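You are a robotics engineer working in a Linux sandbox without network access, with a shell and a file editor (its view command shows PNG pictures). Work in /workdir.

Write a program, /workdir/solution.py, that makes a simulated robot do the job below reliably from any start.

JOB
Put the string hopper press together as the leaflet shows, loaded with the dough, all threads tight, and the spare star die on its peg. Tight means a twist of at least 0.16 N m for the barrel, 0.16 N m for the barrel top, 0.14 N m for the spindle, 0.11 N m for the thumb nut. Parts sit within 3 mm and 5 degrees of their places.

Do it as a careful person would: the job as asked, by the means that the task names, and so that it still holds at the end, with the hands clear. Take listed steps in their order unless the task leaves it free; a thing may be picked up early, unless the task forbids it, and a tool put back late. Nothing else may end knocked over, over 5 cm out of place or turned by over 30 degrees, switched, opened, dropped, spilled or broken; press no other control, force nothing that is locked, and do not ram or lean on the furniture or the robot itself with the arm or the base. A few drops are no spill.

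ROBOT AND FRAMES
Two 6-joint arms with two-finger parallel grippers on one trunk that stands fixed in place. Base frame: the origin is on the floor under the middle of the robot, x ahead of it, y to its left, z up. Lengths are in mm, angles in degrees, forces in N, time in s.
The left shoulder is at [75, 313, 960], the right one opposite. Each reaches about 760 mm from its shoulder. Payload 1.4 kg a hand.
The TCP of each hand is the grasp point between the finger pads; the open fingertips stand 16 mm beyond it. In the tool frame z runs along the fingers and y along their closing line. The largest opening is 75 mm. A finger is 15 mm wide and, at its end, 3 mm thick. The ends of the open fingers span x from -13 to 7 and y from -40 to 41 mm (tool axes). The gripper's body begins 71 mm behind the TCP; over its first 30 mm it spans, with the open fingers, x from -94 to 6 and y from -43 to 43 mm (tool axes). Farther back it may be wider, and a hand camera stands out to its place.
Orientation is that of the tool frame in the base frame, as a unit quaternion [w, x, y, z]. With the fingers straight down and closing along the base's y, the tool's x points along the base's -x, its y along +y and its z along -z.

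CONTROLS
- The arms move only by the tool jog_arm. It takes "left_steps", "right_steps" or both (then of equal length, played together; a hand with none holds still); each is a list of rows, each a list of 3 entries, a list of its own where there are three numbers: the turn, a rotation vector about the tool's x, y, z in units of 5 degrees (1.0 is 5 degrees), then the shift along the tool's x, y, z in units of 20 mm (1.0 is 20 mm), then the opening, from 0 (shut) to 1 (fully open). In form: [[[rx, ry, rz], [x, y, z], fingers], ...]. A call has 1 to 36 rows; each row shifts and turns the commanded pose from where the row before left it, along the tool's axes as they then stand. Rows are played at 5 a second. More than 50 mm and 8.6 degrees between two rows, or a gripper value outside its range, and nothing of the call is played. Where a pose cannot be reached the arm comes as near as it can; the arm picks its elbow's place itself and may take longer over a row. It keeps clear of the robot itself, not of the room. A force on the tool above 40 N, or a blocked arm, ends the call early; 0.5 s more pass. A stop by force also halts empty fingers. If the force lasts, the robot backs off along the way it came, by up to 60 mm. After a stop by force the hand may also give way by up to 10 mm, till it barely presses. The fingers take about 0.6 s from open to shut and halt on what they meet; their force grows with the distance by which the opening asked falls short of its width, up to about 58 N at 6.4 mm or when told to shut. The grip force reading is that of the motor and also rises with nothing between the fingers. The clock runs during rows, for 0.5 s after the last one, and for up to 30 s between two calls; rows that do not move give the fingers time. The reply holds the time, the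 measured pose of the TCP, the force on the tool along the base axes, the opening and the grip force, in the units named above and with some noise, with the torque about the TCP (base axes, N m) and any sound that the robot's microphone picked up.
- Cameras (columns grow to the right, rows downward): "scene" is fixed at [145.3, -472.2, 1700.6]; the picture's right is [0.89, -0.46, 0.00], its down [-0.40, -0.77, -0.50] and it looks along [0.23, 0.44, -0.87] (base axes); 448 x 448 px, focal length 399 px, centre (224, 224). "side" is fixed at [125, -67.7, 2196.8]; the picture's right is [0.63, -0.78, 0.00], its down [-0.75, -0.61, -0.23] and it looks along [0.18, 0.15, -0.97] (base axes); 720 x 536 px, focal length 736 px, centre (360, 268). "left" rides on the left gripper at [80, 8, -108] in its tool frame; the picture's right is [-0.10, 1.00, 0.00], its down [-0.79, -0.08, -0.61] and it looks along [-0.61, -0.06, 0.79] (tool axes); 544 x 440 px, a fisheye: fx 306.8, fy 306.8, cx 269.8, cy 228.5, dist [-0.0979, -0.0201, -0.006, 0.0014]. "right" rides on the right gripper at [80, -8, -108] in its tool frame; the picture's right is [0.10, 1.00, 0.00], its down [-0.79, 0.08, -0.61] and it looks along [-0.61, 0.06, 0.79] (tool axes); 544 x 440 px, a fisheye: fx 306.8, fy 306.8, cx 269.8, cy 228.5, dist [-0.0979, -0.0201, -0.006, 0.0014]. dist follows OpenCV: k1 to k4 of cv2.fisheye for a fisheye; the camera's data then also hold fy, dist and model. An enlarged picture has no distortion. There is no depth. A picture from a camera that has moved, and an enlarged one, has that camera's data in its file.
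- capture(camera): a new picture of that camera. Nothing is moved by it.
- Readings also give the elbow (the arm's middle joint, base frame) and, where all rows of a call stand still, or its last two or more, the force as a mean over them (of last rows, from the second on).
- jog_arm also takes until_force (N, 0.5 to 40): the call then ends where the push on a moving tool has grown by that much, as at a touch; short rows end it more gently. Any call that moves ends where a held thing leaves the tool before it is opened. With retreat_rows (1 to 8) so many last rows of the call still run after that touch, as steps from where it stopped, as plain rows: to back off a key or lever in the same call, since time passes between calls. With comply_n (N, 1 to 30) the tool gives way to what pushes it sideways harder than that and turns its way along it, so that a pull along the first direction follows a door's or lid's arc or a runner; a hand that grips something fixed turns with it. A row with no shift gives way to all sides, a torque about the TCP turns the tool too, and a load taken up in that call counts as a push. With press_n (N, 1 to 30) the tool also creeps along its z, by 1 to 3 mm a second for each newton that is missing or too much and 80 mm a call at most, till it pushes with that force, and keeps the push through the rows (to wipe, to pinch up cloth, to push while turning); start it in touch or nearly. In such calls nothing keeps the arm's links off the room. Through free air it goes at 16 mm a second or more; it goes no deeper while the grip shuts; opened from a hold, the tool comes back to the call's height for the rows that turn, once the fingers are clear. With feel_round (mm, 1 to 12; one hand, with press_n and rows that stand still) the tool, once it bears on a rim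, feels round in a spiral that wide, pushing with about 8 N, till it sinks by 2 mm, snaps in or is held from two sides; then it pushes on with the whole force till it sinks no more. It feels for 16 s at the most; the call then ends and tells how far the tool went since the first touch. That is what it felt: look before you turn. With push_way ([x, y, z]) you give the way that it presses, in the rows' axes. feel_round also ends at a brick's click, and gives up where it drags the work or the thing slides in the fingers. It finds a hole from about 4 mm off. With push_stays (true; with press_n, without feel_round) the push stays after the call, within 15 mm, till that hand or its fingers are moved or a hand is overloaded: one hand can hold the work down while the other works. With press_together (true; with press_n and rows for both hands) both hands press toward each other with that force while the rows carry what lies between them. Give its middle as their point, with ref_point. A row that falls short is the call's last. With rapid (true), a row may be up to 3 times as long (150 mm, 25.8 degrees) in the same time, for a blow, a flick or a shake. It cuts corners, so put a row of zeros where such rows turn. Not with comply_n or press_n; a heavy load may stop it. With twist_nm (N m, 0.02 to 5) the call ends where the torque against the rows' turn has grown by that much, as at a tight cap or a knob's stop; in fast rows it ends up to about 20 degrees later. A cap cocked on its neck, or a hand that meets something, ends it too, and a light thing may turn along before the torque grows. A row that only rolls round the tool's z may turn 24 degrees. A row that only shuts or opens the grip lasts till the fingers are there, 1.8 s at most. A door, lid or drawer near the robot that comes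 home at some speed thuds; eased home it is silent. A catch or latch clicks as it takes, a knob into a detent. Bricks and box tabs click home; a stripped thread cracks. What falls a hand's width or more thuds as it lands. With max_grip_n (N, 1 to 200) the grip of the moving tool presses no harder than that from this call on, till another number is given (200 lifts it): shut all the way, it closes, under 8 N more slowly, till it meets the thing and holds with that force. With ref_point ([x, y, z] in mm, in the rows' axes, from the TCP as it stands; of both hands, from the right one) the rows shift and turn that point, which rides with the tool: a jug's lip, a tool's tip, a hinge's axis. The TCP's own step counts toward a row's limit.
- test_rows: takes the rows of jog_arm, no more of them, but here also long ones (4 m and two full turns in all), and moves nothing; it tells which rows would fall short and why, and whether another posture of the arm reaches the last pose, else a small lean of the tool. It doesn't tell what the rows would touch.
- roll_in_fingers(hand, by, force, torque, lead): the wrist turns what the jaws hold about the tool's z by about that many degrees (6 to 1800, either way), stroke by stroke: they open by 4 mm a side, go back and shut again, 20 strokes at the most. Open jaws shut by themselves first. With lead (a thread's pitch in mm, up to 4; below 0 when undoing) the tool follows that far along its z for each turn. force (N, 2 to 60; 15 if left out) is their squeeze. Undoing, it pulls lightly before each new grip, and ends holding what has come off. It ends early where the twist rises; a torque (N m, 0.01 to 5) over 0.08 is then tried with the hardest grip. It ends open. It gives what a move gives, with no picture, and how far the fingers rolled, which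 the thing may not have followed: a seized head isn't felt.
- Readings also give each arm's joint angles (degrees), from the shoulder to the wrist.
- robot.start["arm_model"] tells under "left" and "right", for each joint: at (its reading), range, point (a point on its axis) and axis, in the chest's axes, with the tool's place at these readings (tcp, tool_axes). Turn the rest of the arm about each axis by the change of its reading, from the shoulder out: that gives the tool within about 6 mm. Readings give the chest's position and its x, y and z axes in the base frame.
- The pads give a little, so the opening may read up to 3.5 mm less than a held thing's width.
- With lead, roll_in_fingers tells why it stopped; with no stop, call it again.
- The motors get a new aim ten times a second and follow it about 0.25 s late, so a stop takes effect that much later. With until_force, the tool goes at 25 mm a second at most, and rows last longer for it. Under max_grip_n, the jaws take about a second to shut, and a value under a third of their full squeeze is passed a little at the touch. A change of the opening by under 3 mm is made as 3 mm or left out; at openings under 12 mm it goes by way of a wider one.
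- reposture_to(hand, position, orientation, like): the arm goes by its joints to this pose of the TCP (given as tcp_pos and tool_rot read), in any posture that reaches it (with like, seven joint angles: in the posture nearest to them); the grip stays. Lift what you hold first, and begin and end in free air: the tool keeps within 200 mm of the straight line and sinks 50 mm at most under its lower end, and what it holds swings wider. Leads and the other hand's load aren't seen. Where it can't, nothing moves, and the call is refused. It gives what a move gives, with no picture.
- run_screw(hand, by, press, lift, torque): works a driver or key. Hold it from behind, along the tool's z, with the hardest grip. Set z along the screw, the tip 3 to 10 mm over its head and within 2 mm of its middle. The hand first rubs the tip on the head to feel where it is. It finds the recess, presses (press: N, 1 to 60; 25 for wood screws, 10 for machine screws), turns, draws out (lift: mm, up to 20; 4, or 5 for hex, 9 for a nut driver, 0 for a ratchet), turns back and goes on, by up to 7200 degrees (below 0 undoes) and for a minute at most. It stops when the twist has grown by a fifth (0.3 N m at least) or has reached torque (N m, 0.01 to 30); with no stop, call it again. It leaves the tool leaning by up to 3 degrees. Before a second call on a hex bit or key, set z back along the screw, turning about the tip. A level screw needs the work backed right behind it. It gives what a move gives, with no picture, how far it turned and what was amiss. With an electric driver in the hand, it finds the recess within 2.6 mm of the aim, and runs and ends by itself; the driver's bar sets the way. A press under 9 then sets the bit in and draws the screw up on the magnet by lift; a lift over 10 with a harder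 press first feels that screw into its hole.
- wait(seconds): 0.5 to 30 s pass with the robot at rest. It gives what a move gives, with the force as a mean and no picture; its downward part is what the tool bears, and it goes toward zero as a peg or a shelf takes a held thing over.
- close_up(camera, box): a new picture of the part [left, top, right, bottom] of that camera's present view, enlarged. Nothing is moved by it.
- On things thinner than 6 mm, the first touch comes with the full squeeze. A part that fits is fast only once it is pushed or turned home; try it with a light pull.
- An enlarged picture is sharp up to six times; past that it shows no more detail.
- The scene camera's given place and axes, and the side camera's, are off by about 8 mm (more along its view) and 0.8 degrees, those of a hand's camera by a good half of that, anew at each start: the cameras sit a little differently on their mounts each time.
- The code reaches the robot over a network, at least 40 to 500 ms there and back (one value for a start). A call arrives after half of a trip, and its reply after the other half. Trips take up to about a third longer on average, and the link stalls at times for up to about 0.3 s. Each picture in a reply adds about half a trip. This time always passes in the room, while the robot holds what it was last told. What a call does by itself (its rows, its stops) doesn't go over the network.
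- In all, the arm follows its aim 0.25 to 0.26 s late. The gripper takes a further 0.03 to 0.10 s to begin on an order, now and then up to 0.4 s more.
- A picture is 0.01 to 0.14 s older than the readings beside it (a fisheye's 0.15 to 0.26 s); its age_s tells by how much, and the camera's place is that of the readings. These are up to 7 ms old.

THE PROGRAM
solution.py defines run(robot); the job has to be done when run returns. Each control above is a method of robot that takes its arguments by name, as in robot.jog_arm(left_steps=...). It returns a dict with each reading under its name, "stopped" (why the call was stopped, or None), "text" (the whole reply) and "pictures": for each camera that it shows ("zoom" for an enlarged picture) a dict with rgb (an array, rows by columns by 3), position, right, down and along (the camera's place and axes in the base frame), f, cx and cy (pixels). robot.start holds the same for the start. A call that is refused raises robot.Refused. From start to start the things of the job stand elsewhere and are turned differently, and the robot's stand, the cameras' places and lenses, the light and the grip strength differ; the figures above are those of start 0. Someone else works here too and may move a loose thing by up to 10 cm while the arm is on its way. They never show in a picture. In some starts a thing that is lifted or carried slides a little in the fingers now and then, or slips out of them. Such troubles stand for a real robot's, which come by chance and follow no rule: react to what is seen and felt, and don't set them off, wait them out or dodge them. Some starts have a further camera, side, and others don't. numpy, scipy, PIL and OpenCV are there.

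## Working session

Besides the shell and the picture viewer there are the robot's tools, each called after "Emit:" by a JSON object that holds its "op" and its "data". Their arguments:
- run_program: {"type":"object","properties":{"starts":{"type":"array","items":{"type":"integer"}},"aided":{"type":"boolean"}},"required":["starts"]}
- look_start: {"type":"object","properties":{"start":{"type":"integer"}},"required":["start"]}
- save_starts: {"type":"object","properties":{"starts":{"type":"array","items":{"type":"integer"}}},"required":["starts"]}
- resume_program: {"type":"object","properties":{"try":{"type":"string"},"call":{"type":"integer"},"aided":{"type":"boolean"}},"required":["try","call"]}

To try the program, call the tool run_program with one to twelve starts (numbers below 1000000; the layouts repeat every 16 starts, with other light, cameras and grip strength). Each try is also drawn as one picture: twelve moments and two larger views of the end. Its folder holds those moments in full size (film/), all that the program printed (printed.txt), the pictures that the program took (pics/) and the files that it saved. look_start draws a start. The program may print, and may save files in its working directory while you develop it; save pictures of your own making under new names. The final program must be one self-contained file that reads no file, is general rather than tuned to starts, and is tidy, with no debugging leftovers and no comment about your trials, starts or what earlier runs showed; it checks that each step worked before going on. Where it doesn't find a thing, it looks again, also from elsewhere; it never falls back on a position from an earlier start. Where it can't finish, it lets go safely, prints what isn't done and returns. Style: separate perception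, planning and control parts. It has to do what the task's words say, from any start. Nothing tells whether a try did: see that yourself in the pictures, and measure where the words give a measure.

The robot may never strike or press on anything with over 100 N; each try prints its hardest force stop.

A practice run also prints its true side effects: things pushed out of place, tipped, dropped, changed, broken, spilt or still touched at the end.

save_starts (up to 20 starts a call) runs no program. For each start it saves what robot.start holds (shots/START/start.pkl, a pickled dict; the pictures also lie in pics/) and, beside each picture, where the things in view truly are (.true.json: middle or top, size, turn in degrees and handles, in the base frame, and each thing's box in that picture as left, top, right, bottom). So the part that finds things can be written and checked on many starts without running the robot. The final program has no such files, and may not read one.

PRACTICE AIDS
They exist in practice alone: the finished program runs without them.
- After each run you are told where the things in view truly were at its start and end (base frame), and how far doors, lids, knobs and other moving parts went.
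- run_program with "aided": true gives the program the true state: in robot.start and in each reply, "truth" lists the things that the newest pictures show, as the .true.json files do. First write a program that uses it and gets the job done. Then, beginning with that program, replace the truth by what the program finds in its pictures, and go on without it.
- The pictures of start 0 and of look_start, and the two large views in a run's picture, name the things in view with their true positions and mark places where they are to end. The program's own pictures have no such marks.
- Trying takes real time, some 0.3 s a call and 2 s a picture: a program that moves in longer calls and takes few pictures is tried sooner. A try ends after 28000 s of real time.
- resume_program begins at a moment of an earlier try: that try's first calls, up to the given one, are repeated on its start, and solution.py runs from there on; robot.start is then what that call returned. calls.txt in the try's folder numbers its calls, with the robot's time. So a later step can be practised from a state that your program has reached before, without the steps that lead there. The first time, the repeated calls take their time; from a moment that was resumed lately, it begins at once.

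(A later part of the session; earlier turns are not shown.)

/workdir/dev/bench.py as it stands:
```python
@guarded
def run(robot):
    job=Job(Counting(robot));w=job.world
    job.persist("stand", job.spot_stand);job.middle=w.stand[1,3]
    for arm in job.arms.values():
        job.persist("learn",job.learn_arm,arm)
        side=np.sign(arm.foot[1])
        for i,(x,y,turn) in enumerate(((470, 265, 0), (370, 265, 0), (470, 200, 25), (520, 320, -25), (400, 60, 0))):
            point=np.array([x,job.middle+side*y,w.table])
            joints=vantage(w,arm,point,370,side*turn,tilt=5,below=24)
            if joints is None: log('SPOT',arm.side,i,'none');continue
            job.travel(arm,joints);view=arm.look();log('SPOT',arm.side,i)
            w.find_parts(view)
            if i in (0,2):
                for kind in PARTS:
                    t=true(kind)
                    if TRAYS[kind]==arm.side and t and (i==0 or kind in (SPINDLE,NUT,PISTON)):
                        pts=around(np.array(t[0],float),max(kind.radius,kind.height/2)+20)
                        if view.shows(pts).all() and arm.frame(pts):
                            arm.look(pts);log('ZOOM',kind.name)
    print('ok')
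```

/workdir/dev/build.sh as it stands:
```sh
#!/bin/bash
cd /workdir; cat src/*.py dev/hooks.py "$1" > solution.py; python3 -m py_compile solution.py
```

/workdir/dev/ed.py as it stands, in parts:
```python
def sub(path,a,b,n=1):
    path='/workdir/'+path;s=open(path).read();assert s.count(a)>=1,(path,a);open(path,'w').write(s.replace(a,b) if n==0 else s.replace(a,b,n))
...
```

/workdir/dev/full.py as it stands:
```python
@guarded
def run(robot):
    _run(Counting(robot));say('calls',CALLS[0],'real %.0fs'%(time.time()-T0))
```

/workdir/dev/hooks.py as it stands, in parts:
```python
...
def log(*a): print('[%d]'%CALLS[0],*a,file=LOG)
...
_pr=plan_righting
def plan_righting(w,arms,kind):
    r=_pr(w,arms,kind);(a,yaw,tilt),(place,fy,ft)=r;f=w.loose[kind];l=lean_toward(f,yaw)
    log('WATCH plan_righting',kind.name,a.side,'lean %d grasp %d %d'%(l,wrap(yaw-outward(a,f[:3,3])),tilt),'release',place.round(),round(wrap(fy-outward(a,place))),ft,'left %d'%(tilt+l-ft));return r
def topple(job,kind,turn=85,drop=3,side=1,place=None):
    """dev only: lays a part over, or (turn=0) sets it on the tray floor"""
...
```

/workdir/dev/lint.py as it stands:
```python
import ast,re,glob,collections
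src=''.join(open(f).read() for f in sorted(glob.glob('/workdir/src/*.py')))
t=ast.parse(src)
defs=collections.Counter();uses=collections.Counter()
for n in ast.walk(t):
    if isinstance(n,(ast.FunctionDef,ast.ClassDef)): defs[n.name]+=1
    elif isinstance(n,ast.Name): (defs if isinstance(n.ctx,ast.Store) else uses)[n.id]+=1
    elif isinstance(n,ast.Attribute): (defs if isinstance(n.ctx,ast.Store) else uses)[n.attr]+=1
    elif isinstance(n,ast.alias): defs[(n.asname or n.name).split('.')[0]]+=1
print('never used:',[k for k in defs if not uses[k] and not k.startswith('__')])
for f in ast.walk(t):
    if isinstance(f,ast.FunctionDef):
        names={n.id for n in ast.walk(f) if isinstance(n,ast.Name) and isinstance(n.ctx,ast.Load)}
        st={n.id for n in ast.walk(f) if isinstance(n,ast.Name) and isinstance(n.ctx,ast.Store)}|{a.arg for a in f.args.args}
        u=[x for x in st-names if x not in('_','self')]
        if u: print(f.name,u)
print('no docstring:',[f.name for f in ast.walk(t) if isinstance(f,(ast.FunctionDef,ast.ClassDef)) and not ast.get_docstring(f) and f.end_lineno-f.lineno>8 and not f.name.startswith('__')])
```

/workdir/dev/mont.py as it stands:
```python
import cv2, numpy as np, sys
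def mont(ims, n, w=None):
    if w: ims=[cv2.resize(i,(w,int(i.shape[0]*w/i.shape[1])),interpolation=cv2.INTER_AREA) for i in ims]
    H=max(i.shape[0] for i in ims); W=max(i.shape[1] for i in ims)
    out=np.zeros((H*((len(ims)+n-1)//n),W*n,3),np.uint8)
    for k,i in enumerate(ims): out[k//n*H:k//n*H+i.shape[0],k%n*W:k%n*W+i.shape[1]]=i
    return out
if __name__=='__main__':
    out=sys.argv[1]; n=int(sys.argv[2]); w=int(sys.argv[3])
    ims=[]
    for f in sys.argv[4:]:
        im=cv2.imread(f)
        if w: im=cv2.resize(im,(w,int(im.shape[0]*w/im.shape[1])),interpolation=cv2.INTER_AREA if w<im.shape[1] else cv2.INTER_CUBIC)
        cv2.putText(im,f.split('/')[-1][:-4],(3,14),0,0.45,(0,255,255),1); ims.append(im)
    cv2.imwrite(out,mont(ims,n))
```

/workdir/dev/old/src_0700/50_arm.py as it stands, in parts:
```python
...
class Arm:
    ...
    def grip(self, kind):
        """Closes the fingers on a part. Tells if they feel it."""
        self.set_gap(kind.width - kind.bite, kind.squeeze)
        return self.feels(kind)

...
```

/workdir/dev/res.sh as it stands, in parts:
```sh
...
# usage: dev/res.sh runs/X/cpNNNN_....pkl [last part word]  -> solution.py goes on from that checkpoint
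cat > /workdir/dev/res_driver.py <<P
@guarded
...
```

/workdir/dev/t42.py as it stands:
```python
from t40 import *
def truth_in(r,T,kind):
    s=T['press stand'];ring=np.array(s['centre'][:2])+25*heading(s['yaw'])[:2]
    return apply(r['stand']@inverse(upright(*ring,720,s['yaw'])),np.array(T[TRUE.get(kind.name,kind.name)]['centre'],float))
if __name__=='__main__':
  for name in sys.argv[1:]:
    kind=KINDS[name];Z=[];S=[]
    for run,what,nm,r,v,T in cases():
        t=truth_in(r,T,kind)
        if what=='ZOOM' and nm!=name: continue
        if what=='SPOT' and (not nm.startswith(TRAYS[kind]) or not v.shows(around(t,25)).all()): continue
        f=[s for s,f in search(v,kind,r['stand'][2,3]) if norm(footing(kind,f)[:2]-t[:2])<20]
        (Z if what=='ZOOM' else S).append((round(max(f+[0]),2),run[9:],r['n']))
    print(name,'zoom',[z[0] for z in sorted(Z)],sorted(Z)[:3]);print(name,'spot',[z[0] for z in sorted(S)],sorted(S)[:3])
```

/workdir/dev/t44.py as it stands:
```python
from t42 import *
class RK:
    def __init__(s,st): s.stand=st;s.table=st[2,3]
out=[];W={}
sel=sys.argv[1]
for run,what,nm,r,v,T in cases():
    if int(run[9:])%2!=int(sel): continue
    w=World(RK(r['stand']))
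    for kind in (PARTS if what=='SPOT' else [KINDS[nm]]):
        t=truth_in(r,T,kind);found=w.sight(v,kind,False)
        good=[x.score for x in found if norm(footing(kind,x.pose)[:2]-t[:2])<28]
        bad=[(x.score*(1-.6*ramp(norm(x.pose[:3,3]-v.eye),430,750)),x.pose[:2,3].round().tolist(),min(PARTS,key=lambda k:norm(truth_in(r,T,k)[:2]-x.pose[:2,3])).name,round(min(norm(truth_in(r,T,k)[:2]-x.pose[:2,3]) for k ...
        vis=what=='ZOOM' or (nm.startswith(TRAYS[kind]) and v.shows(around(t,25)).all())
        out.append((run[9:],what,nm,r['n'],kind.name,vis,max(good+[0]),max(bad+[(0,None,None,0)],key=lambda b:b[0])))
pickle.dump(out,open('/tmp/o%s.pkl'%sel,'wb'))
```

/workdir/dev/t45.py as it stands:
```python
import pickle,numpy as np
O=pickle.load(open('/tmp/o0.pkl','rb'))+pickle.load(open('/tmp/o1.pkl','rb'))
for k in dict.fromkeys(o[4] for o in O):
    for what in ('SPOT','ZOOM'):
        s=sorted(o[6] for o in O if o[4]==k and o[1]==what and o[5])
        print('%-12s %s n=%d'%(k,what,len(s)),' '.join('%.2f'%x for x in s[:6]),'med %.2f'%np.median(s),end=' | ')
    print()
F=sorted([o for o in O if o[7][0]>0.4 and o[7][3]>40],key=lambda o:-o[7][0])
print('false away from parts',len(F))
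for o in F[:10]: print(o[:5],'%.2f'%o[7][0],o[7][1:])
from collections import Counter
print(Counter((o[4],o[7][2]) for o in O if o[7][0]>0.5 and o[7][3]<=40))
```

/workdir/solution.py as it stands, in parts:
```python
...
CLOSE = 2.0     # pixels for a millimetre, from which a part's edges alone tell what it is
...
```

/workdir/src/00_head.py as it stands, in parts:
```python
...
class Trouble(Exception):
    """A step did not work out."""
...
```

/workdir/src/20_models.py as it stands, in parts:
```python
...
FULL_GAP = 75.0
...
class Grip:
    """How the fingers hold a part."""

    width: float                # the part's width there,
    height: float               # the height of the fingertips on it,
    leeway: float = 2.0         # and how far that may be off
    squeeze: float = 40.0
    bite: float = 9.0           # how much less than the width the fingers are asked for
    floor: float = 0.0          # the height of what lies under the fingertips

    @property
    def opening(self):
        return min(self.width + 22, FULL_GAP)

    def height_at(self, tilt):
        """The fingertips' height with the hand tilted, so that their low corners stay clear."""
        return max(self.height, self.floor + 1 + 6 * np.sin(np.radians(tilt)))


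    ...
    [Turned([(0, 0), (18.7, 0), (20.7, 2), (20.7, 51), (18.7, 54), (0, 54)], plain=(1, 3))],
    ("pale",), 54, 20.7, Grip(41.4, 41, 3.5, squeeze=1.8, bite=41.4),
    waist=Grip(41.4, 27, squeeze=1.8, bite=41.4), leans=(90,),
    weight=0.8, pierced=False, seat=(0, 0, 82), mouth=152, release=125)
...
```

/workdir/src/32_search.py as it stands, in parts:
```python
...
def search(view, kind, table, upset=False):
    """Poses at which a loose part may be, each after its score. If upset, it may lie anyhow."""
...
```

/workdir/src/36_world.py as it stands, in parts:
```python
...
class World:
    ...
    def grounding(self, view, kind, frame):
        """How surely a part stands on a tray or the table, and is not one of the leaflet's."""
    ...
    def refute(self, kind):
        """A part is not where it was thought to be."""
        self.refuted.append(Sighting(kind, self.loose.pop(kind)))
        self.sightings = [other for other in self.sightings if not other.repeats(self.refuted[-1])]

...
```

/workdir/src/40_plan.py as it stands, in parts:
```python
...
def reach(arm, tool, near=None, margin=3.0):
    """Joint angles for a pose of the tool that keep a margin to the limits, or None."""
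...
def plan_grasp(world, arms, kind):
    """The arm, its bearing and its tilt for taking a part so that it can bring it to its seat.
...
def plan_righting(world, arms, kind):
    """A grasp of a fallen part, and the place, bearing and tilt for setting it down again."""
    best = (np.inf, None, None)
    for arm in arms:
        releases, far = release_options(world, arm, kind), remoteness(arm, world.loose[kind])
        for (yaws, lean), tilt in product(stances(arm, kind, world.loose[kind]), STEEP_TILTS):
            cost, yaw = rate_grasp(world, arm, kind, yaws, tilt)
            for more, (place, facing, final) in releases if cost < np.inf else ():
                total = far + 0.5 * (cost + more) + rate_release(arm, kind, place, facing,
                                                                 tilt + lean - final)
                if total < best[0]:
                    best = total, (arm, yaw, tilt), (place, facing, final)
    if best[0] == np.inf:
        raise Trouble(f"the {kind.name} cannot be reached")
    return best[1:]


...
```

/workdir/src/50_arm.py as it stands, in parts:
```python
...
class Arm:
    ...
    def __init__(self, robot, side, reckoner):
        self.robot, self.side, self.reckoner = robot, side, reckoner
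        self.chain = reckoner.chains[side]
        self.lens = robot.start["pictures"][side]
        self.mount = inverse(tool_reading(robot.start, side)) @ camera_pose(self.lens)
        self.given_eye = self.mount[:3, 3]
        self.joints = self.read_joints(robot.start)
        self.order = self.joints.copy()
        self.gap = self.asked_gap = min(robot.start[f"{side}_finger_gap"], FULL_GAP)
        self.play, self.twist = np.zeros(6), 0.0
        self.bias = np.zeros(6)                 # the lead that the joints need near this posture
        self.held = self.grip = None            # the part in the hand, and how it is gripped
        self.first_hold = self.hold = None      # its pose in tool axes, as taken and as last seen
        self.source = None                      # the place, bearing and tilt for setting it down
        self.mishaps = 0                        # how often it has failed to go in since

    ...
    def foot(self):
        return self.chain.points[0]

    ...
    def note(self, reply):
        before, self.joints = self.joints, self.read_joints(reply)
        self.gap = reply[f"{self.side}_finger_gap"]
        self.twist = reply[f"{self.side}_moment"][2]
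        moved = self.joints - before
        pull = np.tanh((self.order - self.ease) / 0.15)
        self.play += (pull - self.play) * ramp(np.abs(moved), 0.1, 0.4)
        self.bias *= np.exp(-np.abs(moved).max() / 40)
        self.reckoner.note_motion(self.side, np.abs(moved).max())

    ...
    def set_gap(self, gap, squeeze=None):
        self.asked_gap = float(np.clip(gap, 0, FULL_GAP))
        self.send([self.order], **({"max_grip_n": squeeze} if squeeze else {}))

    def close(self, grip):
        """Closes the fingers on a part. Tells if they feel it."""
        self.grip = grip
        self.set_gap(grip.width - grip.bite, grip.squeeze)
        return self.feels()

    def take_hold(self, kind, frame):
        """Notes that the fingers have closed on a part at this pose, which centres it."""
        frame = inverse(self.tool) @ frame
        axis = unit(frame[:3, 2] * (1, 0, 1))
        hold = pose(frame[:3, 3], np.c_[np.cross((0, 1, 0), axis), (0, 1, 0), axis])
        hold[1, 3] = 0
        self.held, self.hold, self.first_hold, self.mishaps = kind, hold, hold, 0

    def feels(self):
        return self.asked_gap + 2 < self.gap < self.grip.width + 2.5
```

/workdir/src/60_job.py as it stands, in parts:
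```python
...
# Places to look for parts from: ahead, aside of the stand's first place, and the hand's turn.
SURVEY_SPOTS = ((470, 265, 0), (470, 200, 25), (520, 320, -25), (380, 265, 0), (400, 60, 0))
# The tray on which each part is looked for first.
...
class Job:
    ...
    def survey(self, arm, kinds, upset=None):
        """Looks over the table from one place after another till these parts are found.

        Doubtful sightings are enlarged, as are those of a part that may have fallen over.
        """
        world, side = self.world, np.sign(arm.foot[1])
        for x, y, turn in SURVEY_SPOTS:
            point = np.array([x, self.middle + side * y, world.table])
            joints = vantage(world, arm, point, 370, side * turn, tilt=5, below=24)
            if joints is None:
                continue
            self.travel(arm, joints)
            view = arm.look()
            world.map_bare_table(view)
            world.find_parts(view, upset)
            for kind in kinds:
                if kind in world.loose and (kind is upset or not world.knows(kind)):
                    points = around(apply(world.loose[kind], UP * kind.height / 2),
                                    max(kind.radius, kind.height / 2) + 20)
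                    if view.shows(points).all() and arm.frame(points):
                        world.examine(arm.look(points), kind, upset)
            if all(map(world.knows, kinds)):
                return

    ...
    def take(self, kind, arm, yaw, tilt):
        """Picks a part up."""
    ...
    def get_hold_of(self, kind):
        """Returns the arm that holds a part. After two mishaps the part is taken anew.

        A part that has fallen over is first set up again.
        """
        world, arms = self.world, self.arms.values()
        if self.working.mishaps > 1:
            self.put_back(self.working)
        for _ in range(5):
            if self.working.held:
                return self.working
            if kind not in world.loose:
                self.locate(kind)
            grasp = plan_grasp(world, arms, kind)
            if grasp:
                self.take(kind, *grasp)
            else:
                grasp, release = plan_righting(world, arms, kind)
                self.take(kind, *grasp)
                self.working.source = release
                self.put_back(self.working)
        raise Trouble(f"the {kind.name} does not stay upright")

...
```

```bash
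cd /workdir; tail -n 45 runs/073_start118/printed.txt | cut -c1-150 | head -50; sed -n '/^def run/,$p' runs/073_start118/solution.py | tail -25; grep -h "set_gap<close" runs/070_*/dev.log runs/065_*/dev.log | awk '{for(i=1;i<=NF;i++) if($i=="gap" && $(i+1)>29 && $(i+1)<41 && $(i+2)<20) print $(i+1)"/"$(i+2)}' | sort -n | tr '\n' ' '
```

```text
63.7
33.1/14.2(3.5) 35.3/3.3(2.8) 35.8/2.7(2.6) 35.5/3.3(2.9) 36.9/2.1(2.8) 33.7/5.2(3.3) 35.3/3.1(2.8) 36.7/2.4(3.1) 37.3/1.3(3.0) 34.9/3.5(2.8) 35.6/3.2(
set()
def run(robot):
    def row(g): return [[0,0,0],[0,0,0],g/75]
    def go(rows,**k):
        t=T[0];r=robot.jog_arm(left_steps=[row(g) for g in rows],**k);T[0]=r['clock']
        if r['stopped']: S.add(r['stopped'][:90])
        return '%.1f/%.1f(%.1f)%s'%(r['left_finger_gap'],r['left_grip_force'],T[0]-t,'!' if r['stopped'] else '')
    T=[robot.start['clock']];S=set()
    print(robot.start['left_finger_gap'])
    out=[]
    for i in range(40):
        out.append(go([0]*3,max_grip_n=1.8));go([63.4]*3)
    print(*out);print(S)
34.6/4.7 34.8/4.8 35.5/0.9 35.6/3.4 35.6/4.4 35.7/3.8 35.7/3.9 35.8/3.8 35.8/4.0 36.3/3.2 37.4/2.4 38.1/1.1 38.2/1.8 38.3/1.3 38.4/1.5 38.4/1.5 38.4/1.7 38.5/1.6 38.6/1.4 38.6/1.7 38.9/1.3 39.0/1.4 
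```

```bash
cd /workdir; sed -n 2p runs/073_start118/printed.txt | tr ' ' '\n' | sed 's/(.*//' | sort -n | head -12 | tr '\n' ' '; echo; python3 - <<'E'
import glob,re
for f in sorted(glob.glob('runs/06[0-9]_*/dev.log')+glob.glob('runs/070_*/dev.log')):
    on=False;seq=[];prev=[]
    for l in open(f):
        m=re.search(r' gap ([\d.]+) ([\d.-]+) f',l)
        if m: 
            prev=(prev+[(float(m[1]),float(m[2]))])[-2:]
            if on:
                if prev[-1][0]>45: on=False
                else: seq.append(prev[-1])
        if 'WATCH take dough' in l: on=True;seq+=prev
    if seq: print(f[5:18],'first %.1f/%.1f'%seq[0],'min gap %.1f'%min(s[0] for s in seq),'max f %.1f'%max(s[1] for s in seq),len(seq),end=' | ')
E
```

```text
32.4/13.0 33.1/14.2 33.1/17.2 33.7/4.8 33.7/5.2 33.7/5.2 33.8/5.1 33.8/5.2 34.2/4.6 34.9/3.5 34.9/3.6 34.9/3.8 
062_start40/d first 38.2/1.0 min gap 38.2 max f 1.6 25 | 062_start41/d first 38.5/0.9 min gap 38.5 max f 1.7 9 | 062_start43/d first 35.7/3.7 min gap 35.7 max f 4.6 11 | 062_start48/d first 38.8/1.5 min gap 0.0 max f 44.9 39 | 062_start49/d first 38.2/1.7 min gap 38.2 max f 1.8 7 | 062_start54/d first 38.2/1.6 min gap 38.2 max f 2.4 7 | 062_start58/d first 38.2/1.9 min gap 38.2 max f 1.9 18 | 065_start59/d first 38.2/1.8 min gap 38.2 max f 2.2 14 | 065_start64/d first 35.7/3.9 min gap 35.7 max f 4.7 10 | 065_start65/d first 38.4/1.5 min gap 38.4 max f 1.8 15 | 065_start68/d first 38.4/1.5 min gap 38.4 max f 1.7 10 | 065_start70/d first 35.8/4.0 min gap 35.8 max f 4.5 10 | 065_start72/d first 37.4/2.4 min gap 37.4 max f 2.4 13 | 065_start73/d first 36.3/3.2 min gap 36.3 max f 3.3 9 | 065_start74/d first 38.3/1.3 min gap 38.3 max f 1.8 21 | 067_start71/d first 35.6/3.7 min gap 35.6 max f 4.0 9 | 070_start100/ first 35.8/3.8 min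 gap 35.8 max f 4.1 19 | 070_start101/ first 38.6/1.7 min gap 38.6 max f 1.9 14 | 070_start102/ first 34.6/4.7 min gap 34.6 max f 5.8 17 | 070_start103/ first 35.5/0.9 min gap 35.5 max f 4.4 17 | 070_start104/ first 38.1/1.1 min gap 38.1 max f 2.4 19 | 070_start105/ first 38.4/1.7 min gap 38.4 max f 2.3 9 | 070_start106/ first 34.8/4.8 min gap 34.8 max f 5.8 14 | 070_start91/d first 35.7/3.8 min gap 35.7 max f 4.3 11 | 070_start96/d first 35.6/4.4 min gap 35.6 max f 4.4 7 | 070_start97/d first 38.6/1.4 min gap 0.8 max f 41.5 56 | 070_start98/d first 38.5/1.6 min gap 38.1 max f 2.1 29 | 070_start99/d first 35.6/3.4 min gap 35.6 max f 4.0 10 | 
```

```bash
cd /workdir; python3 - <<'E'
import sys;sys.path.insert(0,'/workdir/dev')
from ed import *
sub('src/20_models.py','''    floor: float = 0.0          # the height of what lies under the fingertips
''','''    floor: float = 0.0          # the height of what lies under the fingertips
    denting: float = None       # the force from which a soft part keeps a dent
''')
sub('src/20_models.py','''Grip(41.4, 41, 3.5, squeeze=1.8, bite=41.4),
    waist=Grip(41.4, 27, squeeze=1.8, bite=41.4), leans=(90,),''','''Grip(41.4, 41, 3.5, squeeze=1.8, bite=41.4, denting=6.5),
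    waist=Grip(41.4, 27, squeeze=1.8, bite=41.4, denting=6.5), leans=(90,),''')
sub('src/50_arm.py','''        self.play, self.twist = np.zeros(6), 0.0
''','''        self.play, self.twist, self.squeeze = np.zeros(6), 0.0, 0.0
''')
sub('src/50_arm.py','''        self.twist = reply[f"{self.side}_moment"][2]
''','''        self.squeeze = reply[f"{self.side}_grip_force"]
        self.twist = reply[f"{self.side}_moment"][2]
''')
sub('src/50_arm.py','''        """Closes the fingers on a part. Tells if they feel it."""
        self.grip = grip
        self.set_gap(grip.width - grip.bite, grip.squeeze)
        return self.feels()
''','''        """Closes the fingers on a part. Tells if they feel it.

        If they squeeze a soft part too hard, they open at once and close anew.
        """
        self.grip = grip
        for _ in range(4):
            self.set_gap(grip.width - grip.bite, grip.squeeze)
            if grip.denting is None or self.stays_under(grip.denting):
                return self.feels()
            self.set_gap(grip.opening)
        return False

    def stays_under(self, force):
        """Whether the grip presses with less than a force, now and a moment later."""
        if self.squeeze < force:
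            self.note(self.robot.wait(seconds=0.5))
        return self.squeeze < force
''')
sub('src/60_job.py','''SURVEY_SPOTS = ((470, 265, 0), (470, 200, 25), (520, 320, -25), (380, 265, 0), (400, 60, 0))''','''SURVEY_SPOTS = ((470, 265, 0), (370, 265, 0), (470, 200, 25), (520, 320, -25), (400, 60, 0))''')
sub('src/60_job.py','''        world, side = self.world, np.sign(arm.foot[1])
        for x, y, turn''','''        world, side = self.world, np.sign(arm.foot[1])
        arm.asked_gap = FULL_GAP
        for x, y, turn''')
sub('src/40_plan.py','''    """A grasp of a fallen part, and the place, bearing and tilt for setting it down again."""''','''    """A grasp of a fallen part, and the place, bearing and tilt for setting it down again.

    Both are None if it is out of reach.
    """''')
sub('src/40_plan.py','''    if best[0] == np.inf:
        raise Trouble(f"the {kind.name} cannot be reached")
    return best[1:]''','''    return best[1:]''')
sub('src/60_job.py','''            grasp = plan_grasp(world, arms, kind)
            if grasp:
                self.take(kind, *grasp)
            else:
                grasp, release = plan_righting(world, arms, kind)
                self.take(kind, *grasp)
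                self.working.source = release
''','''            grasp = plan_grasp(world, arms, kind)
            grasp, release = (grasp, None) if grasp else plan_righting(world, arms, kind)
            if grasp is None:
                world.refute(kind)
                raise Trouble(f"the {kind.name} is out of reach where it seems to be")
            self.take(kind, *grasp)
            if release:
                self.working.source = release
''')
sub('dev/hooks.py','''    r=_pr(w,arms,kind);(a''','''    r=_pr(w,arms,kind)
    if r[0] is None: log('WATCH plan_righting none',kind.name);return r
    (a''')
E
sed -n '/def get_hold_of/,/does not stay/p' src/60_job.py; awk 'length>100' src/*.py; python3 dev/lint.py; cat runs/071_start115/printed.txt | head -30; cat dev/w.sh; grep -n "TROUBLE" runs/070_start99/dev.log | head
```

```text
    def get_hold_of(self, kind):
        """Returns the arm that holds a part. After two mishaps the part is taken anew.

        A part that has fallen over is first set up again.
        """
        world, arms = self.world, self.arms.values()
        if self.working.mishaps > 1:
            self.put_back(self.working)
        for _ in range(5):
            if self.working.held:
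                return self.working
            if kind not in world.loose:
                self.locate(kind)
            grasp = plan_grasp(world, arms, kind)
            grasp, release = (grasp, None) if grasp else plan_righting(world, arms, kind)
            if grasp is None:
                world.refute(kind)
                raise Trouble(f"the {kind.name} is out of reach where it seems to be")
            self.take(kind, *grasp)
            if release:
                self.working.source = release
                self.put_back(self.working)
        raise Trouble(f"the {kind.name} does not stay upright")
never used: ['run', '_']
edges ['eye']
hides ['eye']
no docstring: ['stand_shapes', 'note']
Attempt 1 to fit the star die failed: the stand is not to be seen.
Attempt 1 to fit the piston failed: a move was stopped: stopped in row 7 (right hand): the held thing left the tool; the commanded pose is now the measured one.
Attempt 1 to fit the spindle failed: the spindle is not as it was.
Attempt 2 to fit the spindle failed: the spindle is not as it was.
Attempt 3 to fit the spindle failed: the spindle is not as it was.
Attempt 4 to fit the spindle failed: the spindle is not as it was.
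Attempt 5 to fit the spindle failed: the spindle is not to be seen.
Attempt 6 to fit the spindle failed: the spindle is not to be seen.
Attempt 7 to fit the spindle failed: the spindle is not to be seen.
Attempt 8 to fit the spindle failed: the spindle is not to be seen.
Attempt 9 to fit the spindle failed: the spindle is not as it was.
Attempt 10 to fit the spindle failed: the spindle is not as it was.
Attempt 11 to fit the spindle failed: the spindle is not to be seen.
Attempt 12 to fit the spindle failed: the spindle is not to be seen.
Attempt 13 to fit the spindle failed: the spindle is not to be seen.
Attempt 14 to fit the spindle failed: the spindle is not to be seen.
Stopped: it was not possible to fit the spindle. Not done: spindle, cross handle, thumb nut
#!/bin/bash
grep "WATCH\|TROUBLE\|TEXT\|CLAIMS examine" /workdir/runs/$1/dev.log | grep -v "None \[.hardest press\|reposture_to None\|see_thread\|WATCH fit\|WATCH screw\|WATCH place\|TROUBLE fit\|TROUBLE place\|step_back" | cut -c1-${2:-140}
183:[120] TROUBLE put_in star die the stand is not to be seen ([414.0, 64.0, 754.0], [752.0, 756.0], -128.0, 1)
184:[120] TROUBLE place star die the stand is not to be seen ([414.0, 64.0, 754.0], [752.0, 756.0], -128.0, 1)
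185:[120] TROUBLE fit star die the stand is not to be seen ([414.0, 64.0, 754.0], [752.0, 756.0], -128.0, 1)
```

```bash
cd /workdir/runs/070_start99; sed -n 160,200p dev.log | grep -v "TEXT" | sed 's/lag \[[^]]*\] mv \[[^]]*\] b \[[^]]*\]//' | cut -c1-170; ls v01[0-3]*.jpg | tr '\n' ' '; python3 ../../dev/mont.py /tmp/m.png 4 400 $(ls v01[0-2]*.jpg | tail -8)
```

```text
[120] fit search_stand sup 0.92 d [-0.32  0.07 -0.23  0.75  0.21  0.08] sd [0.28 0.26 0.32 0.49 0.54 0.36]
[120] fit search_stand sup 0.62 d [-0.86  0.46  1.06 -0.36 -0.12 -0.26] sd [0.32 0.25 0.39 0.39 0.51 0.32]
[120] fit search_stand sup 0.94 d [19.34 -1.21 -1.11  0.62  0.38 10.61] sd [0.35 0.38 0.27 0.4  0.28 0.43]
[120] fit search_stand sup 0.94 d [19.35 -1.21 -1.11  0.62  0.37 10.62] sd [0.35 0.38 0.27 0.4  0.28 0.43]
[120] fit search_stand sup 0.97 d [18.43 -0.72  0.33  0.13  0.22 10.55] sd [0.28 0.29 0.23 0.3  0.23 0.27]
[120] fit search_stand sup 0.92 d [-0.31  0.07 -0.25  0.78  0.17  0.19] sd [0.28 0.26 0.32 0.49 0.54 0.36]
[120] fit search_stand sup 0.92 d [-0.31  0.07 -0.26  0.77  0.19  0.18] sd [0.28 0.26 0.32 0.49 0.53 0.36]
[120] fit search_stand sup 0.62 d [-0.82  0.44  1.04 -0.37 -0.2  -0.16] sd [0.32 0.25 0.38 0.41 0.48 0.32]
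[120] fit search_stand sup 0.92 d [ 19.81 -11.52  -0.75   1.43   0.36  22.76] sd [0.28 0.26 0.33 0.49 0.54 0.36]
[120] fit search_stand sup 0.92 d [ 19.81 -11.52  -0.75   1.43   0.37  22.76] sd [0.28 0.26 0.33 0.49 0.54 0.36]
[120] fit search_stand sup 0.62 d [ 19.31 -11.17   0.55   0.22   0.14  22.43] sd [0.31 0.25 0.39 0.37 0.49 0.31]
[120] fit search_stand sup 0.94 d [ 0.27 -0.15  0.73 -0.64 -0.25 -0.06] sd [0.35 0.38 0.27 0.41 0.28 0.43]
[120] fit search_stand sup 0.94 d [ 0.27 -0.14  0.74 -0.64 -0.25 -0.05] sd [0.35 0.39 0.27 0.4  0.28 0.44]
[120] fit search_stand sup 0.97 d [-0.66  0.32  2.21 -1.17 -0.42 -0.17] sd [0.28 0.29 0.23 0.31 0.24 0.27]
[120] fit search_stand sup 0.24 d [13.96 -1.68 -4.99 -0.   -0.47 -7.41] sd [0.9  0.49 2.87 2.7  2.5  2.6 ]
[120] fit search_stand sup 0.28 d [15.54 -1.76 -6.12  1.52 -0.58 -9.98] sd [1.11 0.93 2.   2.18 1.18 3.06]
[120] fit search_stand sup 0.28 d [ 15.11  -1.62  -4.91   1.31  -0.71 -10.22] sd [0.42 0.4  0.43 0.39 0.42 0.57]
[120] fit search_stand sup 0.39 d [ 0.81 -5.84  3.07  0.94 -0.47 -4.8 ] sd [0.35 1.13 1.93 2.08 1.13 0.92]
[120] fit search_stand sup 0.37 d [ 0.8  -5.81  3.12  0.96 -0.52 -4.79] sd [0.35 1.14 1.94 2.07 1.12 0.92]
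[120] fit search_stand sup 0.26 d [ 0.7  -5.63  1.88  0.64  0.05 -3.95] sd [0.49 0.8  0.63 0.56 0.52 0.61]
[120] fit fix_hand sup 0.58 d [0.39 0.04 0.36 0.   0.01 0.03] sd [0.43 0.43 0.27 0.15 0.15 0.15]
[120] fit fix_hand sup 0.98 d [ 0.03  0.06  0.01  0.02 -0.01  0.06] sd [0.28 0.29 0.23 0.26 0.21 0.26]
[120] fit fix_hand sup 0.59 d [0.41 0.04 0.36 0.01 0.01 0.04] sd [0.43 0.43 0.27 0.15 0.15 0.15]
[120] TROUBLE put_in star die the stand is not to be seen ([414.0, 64.0, 754.0], [752.0, 756.0], -128.0, 1)
[120] TROUBLE place star die the stand is not to be seen ([414.0, 64.0, 754.0], [752.0, 756.0], -128.0, 1)
[120] TROUBLE fit star die the stand is not to be seen ([414.0, 64.0, 754.0], [752.0, 756.0], -128.0, 1)
[121] l relax<step_back t234 tip [428.3  84.1 753.1]  gap 46.0 16.0 f [ 2.5 -0.5 -0.1] m [-0.03, 0.0, -0.06]
[122] l follow<slide t235 tip [427.4  87.3 758.2]  gap 46.0 15.9 f [-0.1  0.  -3. ] m [0.01, -0.02, 0.03]
[122] WATCH step_back star die  off [-1. -0.] z 36 yaw -88 tilt 1 stand [481.   9.] -40 
[123] l relax<travel t237 tip [427.4  87.7 757.6]  gap 46.0 15.4 f [ 1.3 -1.9  1.8] m [0.09, 0.07, 0.08]
[124] l follow<travel t240 tip [426.6  85.5 763.5]  gap 46.0 15.7 f [ 5.4 -2.9 -2.8] m [-0.01, -0.01, 0.07]
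[125] fit fit_hold sup 0.95 d [ 0.02  0.02  0.37 -0.23 -0.05  0.08] sd [0.16 0.19 0.23 0.21 0.22 1.82]
[125] fit fix_hand sup 0.95 d [ 0.56  0.02  0.71 -0.04 -0.02  0.15] sd [0.11 0.15 0.19 0.14 0.13 0.09]
[125] WATCH bring star die  off [ 0. -0.] z 42 yaw -103 tilt 0 stand [481.   9.] -40 -45.33480197995563
[126] l follow<slide t242 tip [429.7  83.9 756.9]  gap 46.0 16.0 f [-4.6  3.1  1.4] m [0.06, 0.04, 0.05]
[127] l settle<line_up t243 tip [430.1  83.5 756. ]  gap 46.0 15.7 f [-3.6  1.7  0.9] m [-0.01, -0.04, 0.0]
[128] l settle<line_up t245 tip [429.2  83.  754.4]  gap 46.0 15.7 f [-5.5  4.3  1.5] m [-0.03, -0.02, 0.06]
[129] l relax<settle t246 tip [428.4  84.  752.9]  gap 46.0 15.9 f [ 4.7 -3.3 -1. ] m [0.02, 0.14, -0.05]
[130] fit fit_hold sup 0.95 d [ 0.02 -0.02  0.3  -0.2  -0.02  0.08] sd [0.12 0.13 0.16 0.15 0.15 1.82]
[130] fit fix_hand sup 0.85 d [ 0.24  1.09  0.19 -0.08 -0.02  0.11] sd [0.09 0.16 0.14 0.1  0.07 0.06]
[131] l settle<line_up t248 tip [428.2  85.5 751.9]  gap 46.0 15.8 f [-4.3  2.6 -0.6] m [-0.05, -0.08, -0.02]
v0100.jpg v0109.jpg v0114.jpg v0119.jpg v0120.jpg v0125.jpg v0130.jpg v0135.jpg v0138.jpg 
```

View /tmp/m.png

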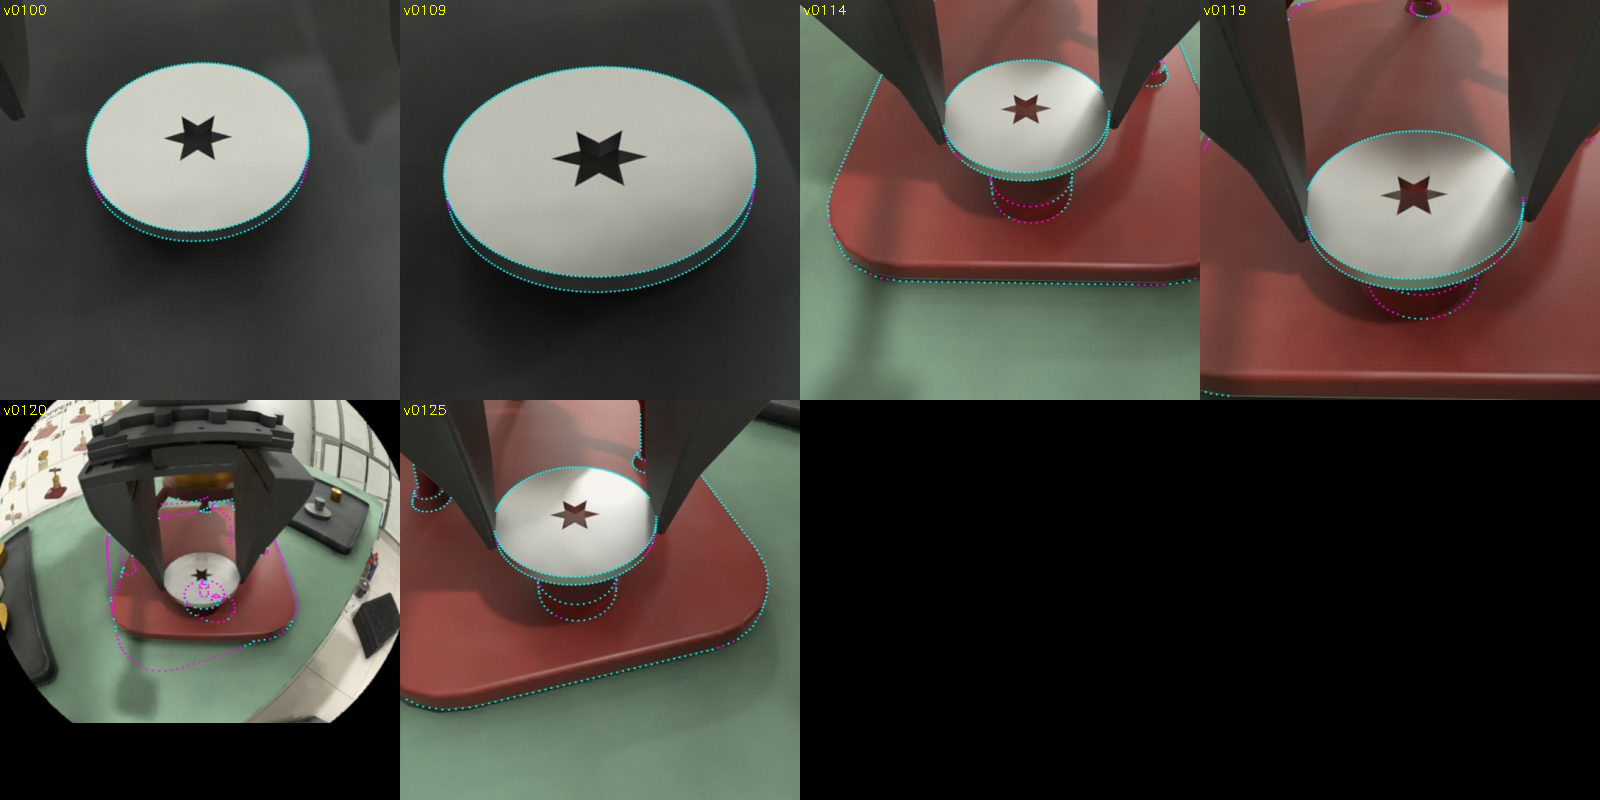

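```bash
cd /workdir; cat src/*.py > dev/old/solution_clean_2100.py; dev/build.sh dev/full.py
```

```text
(no output)
```

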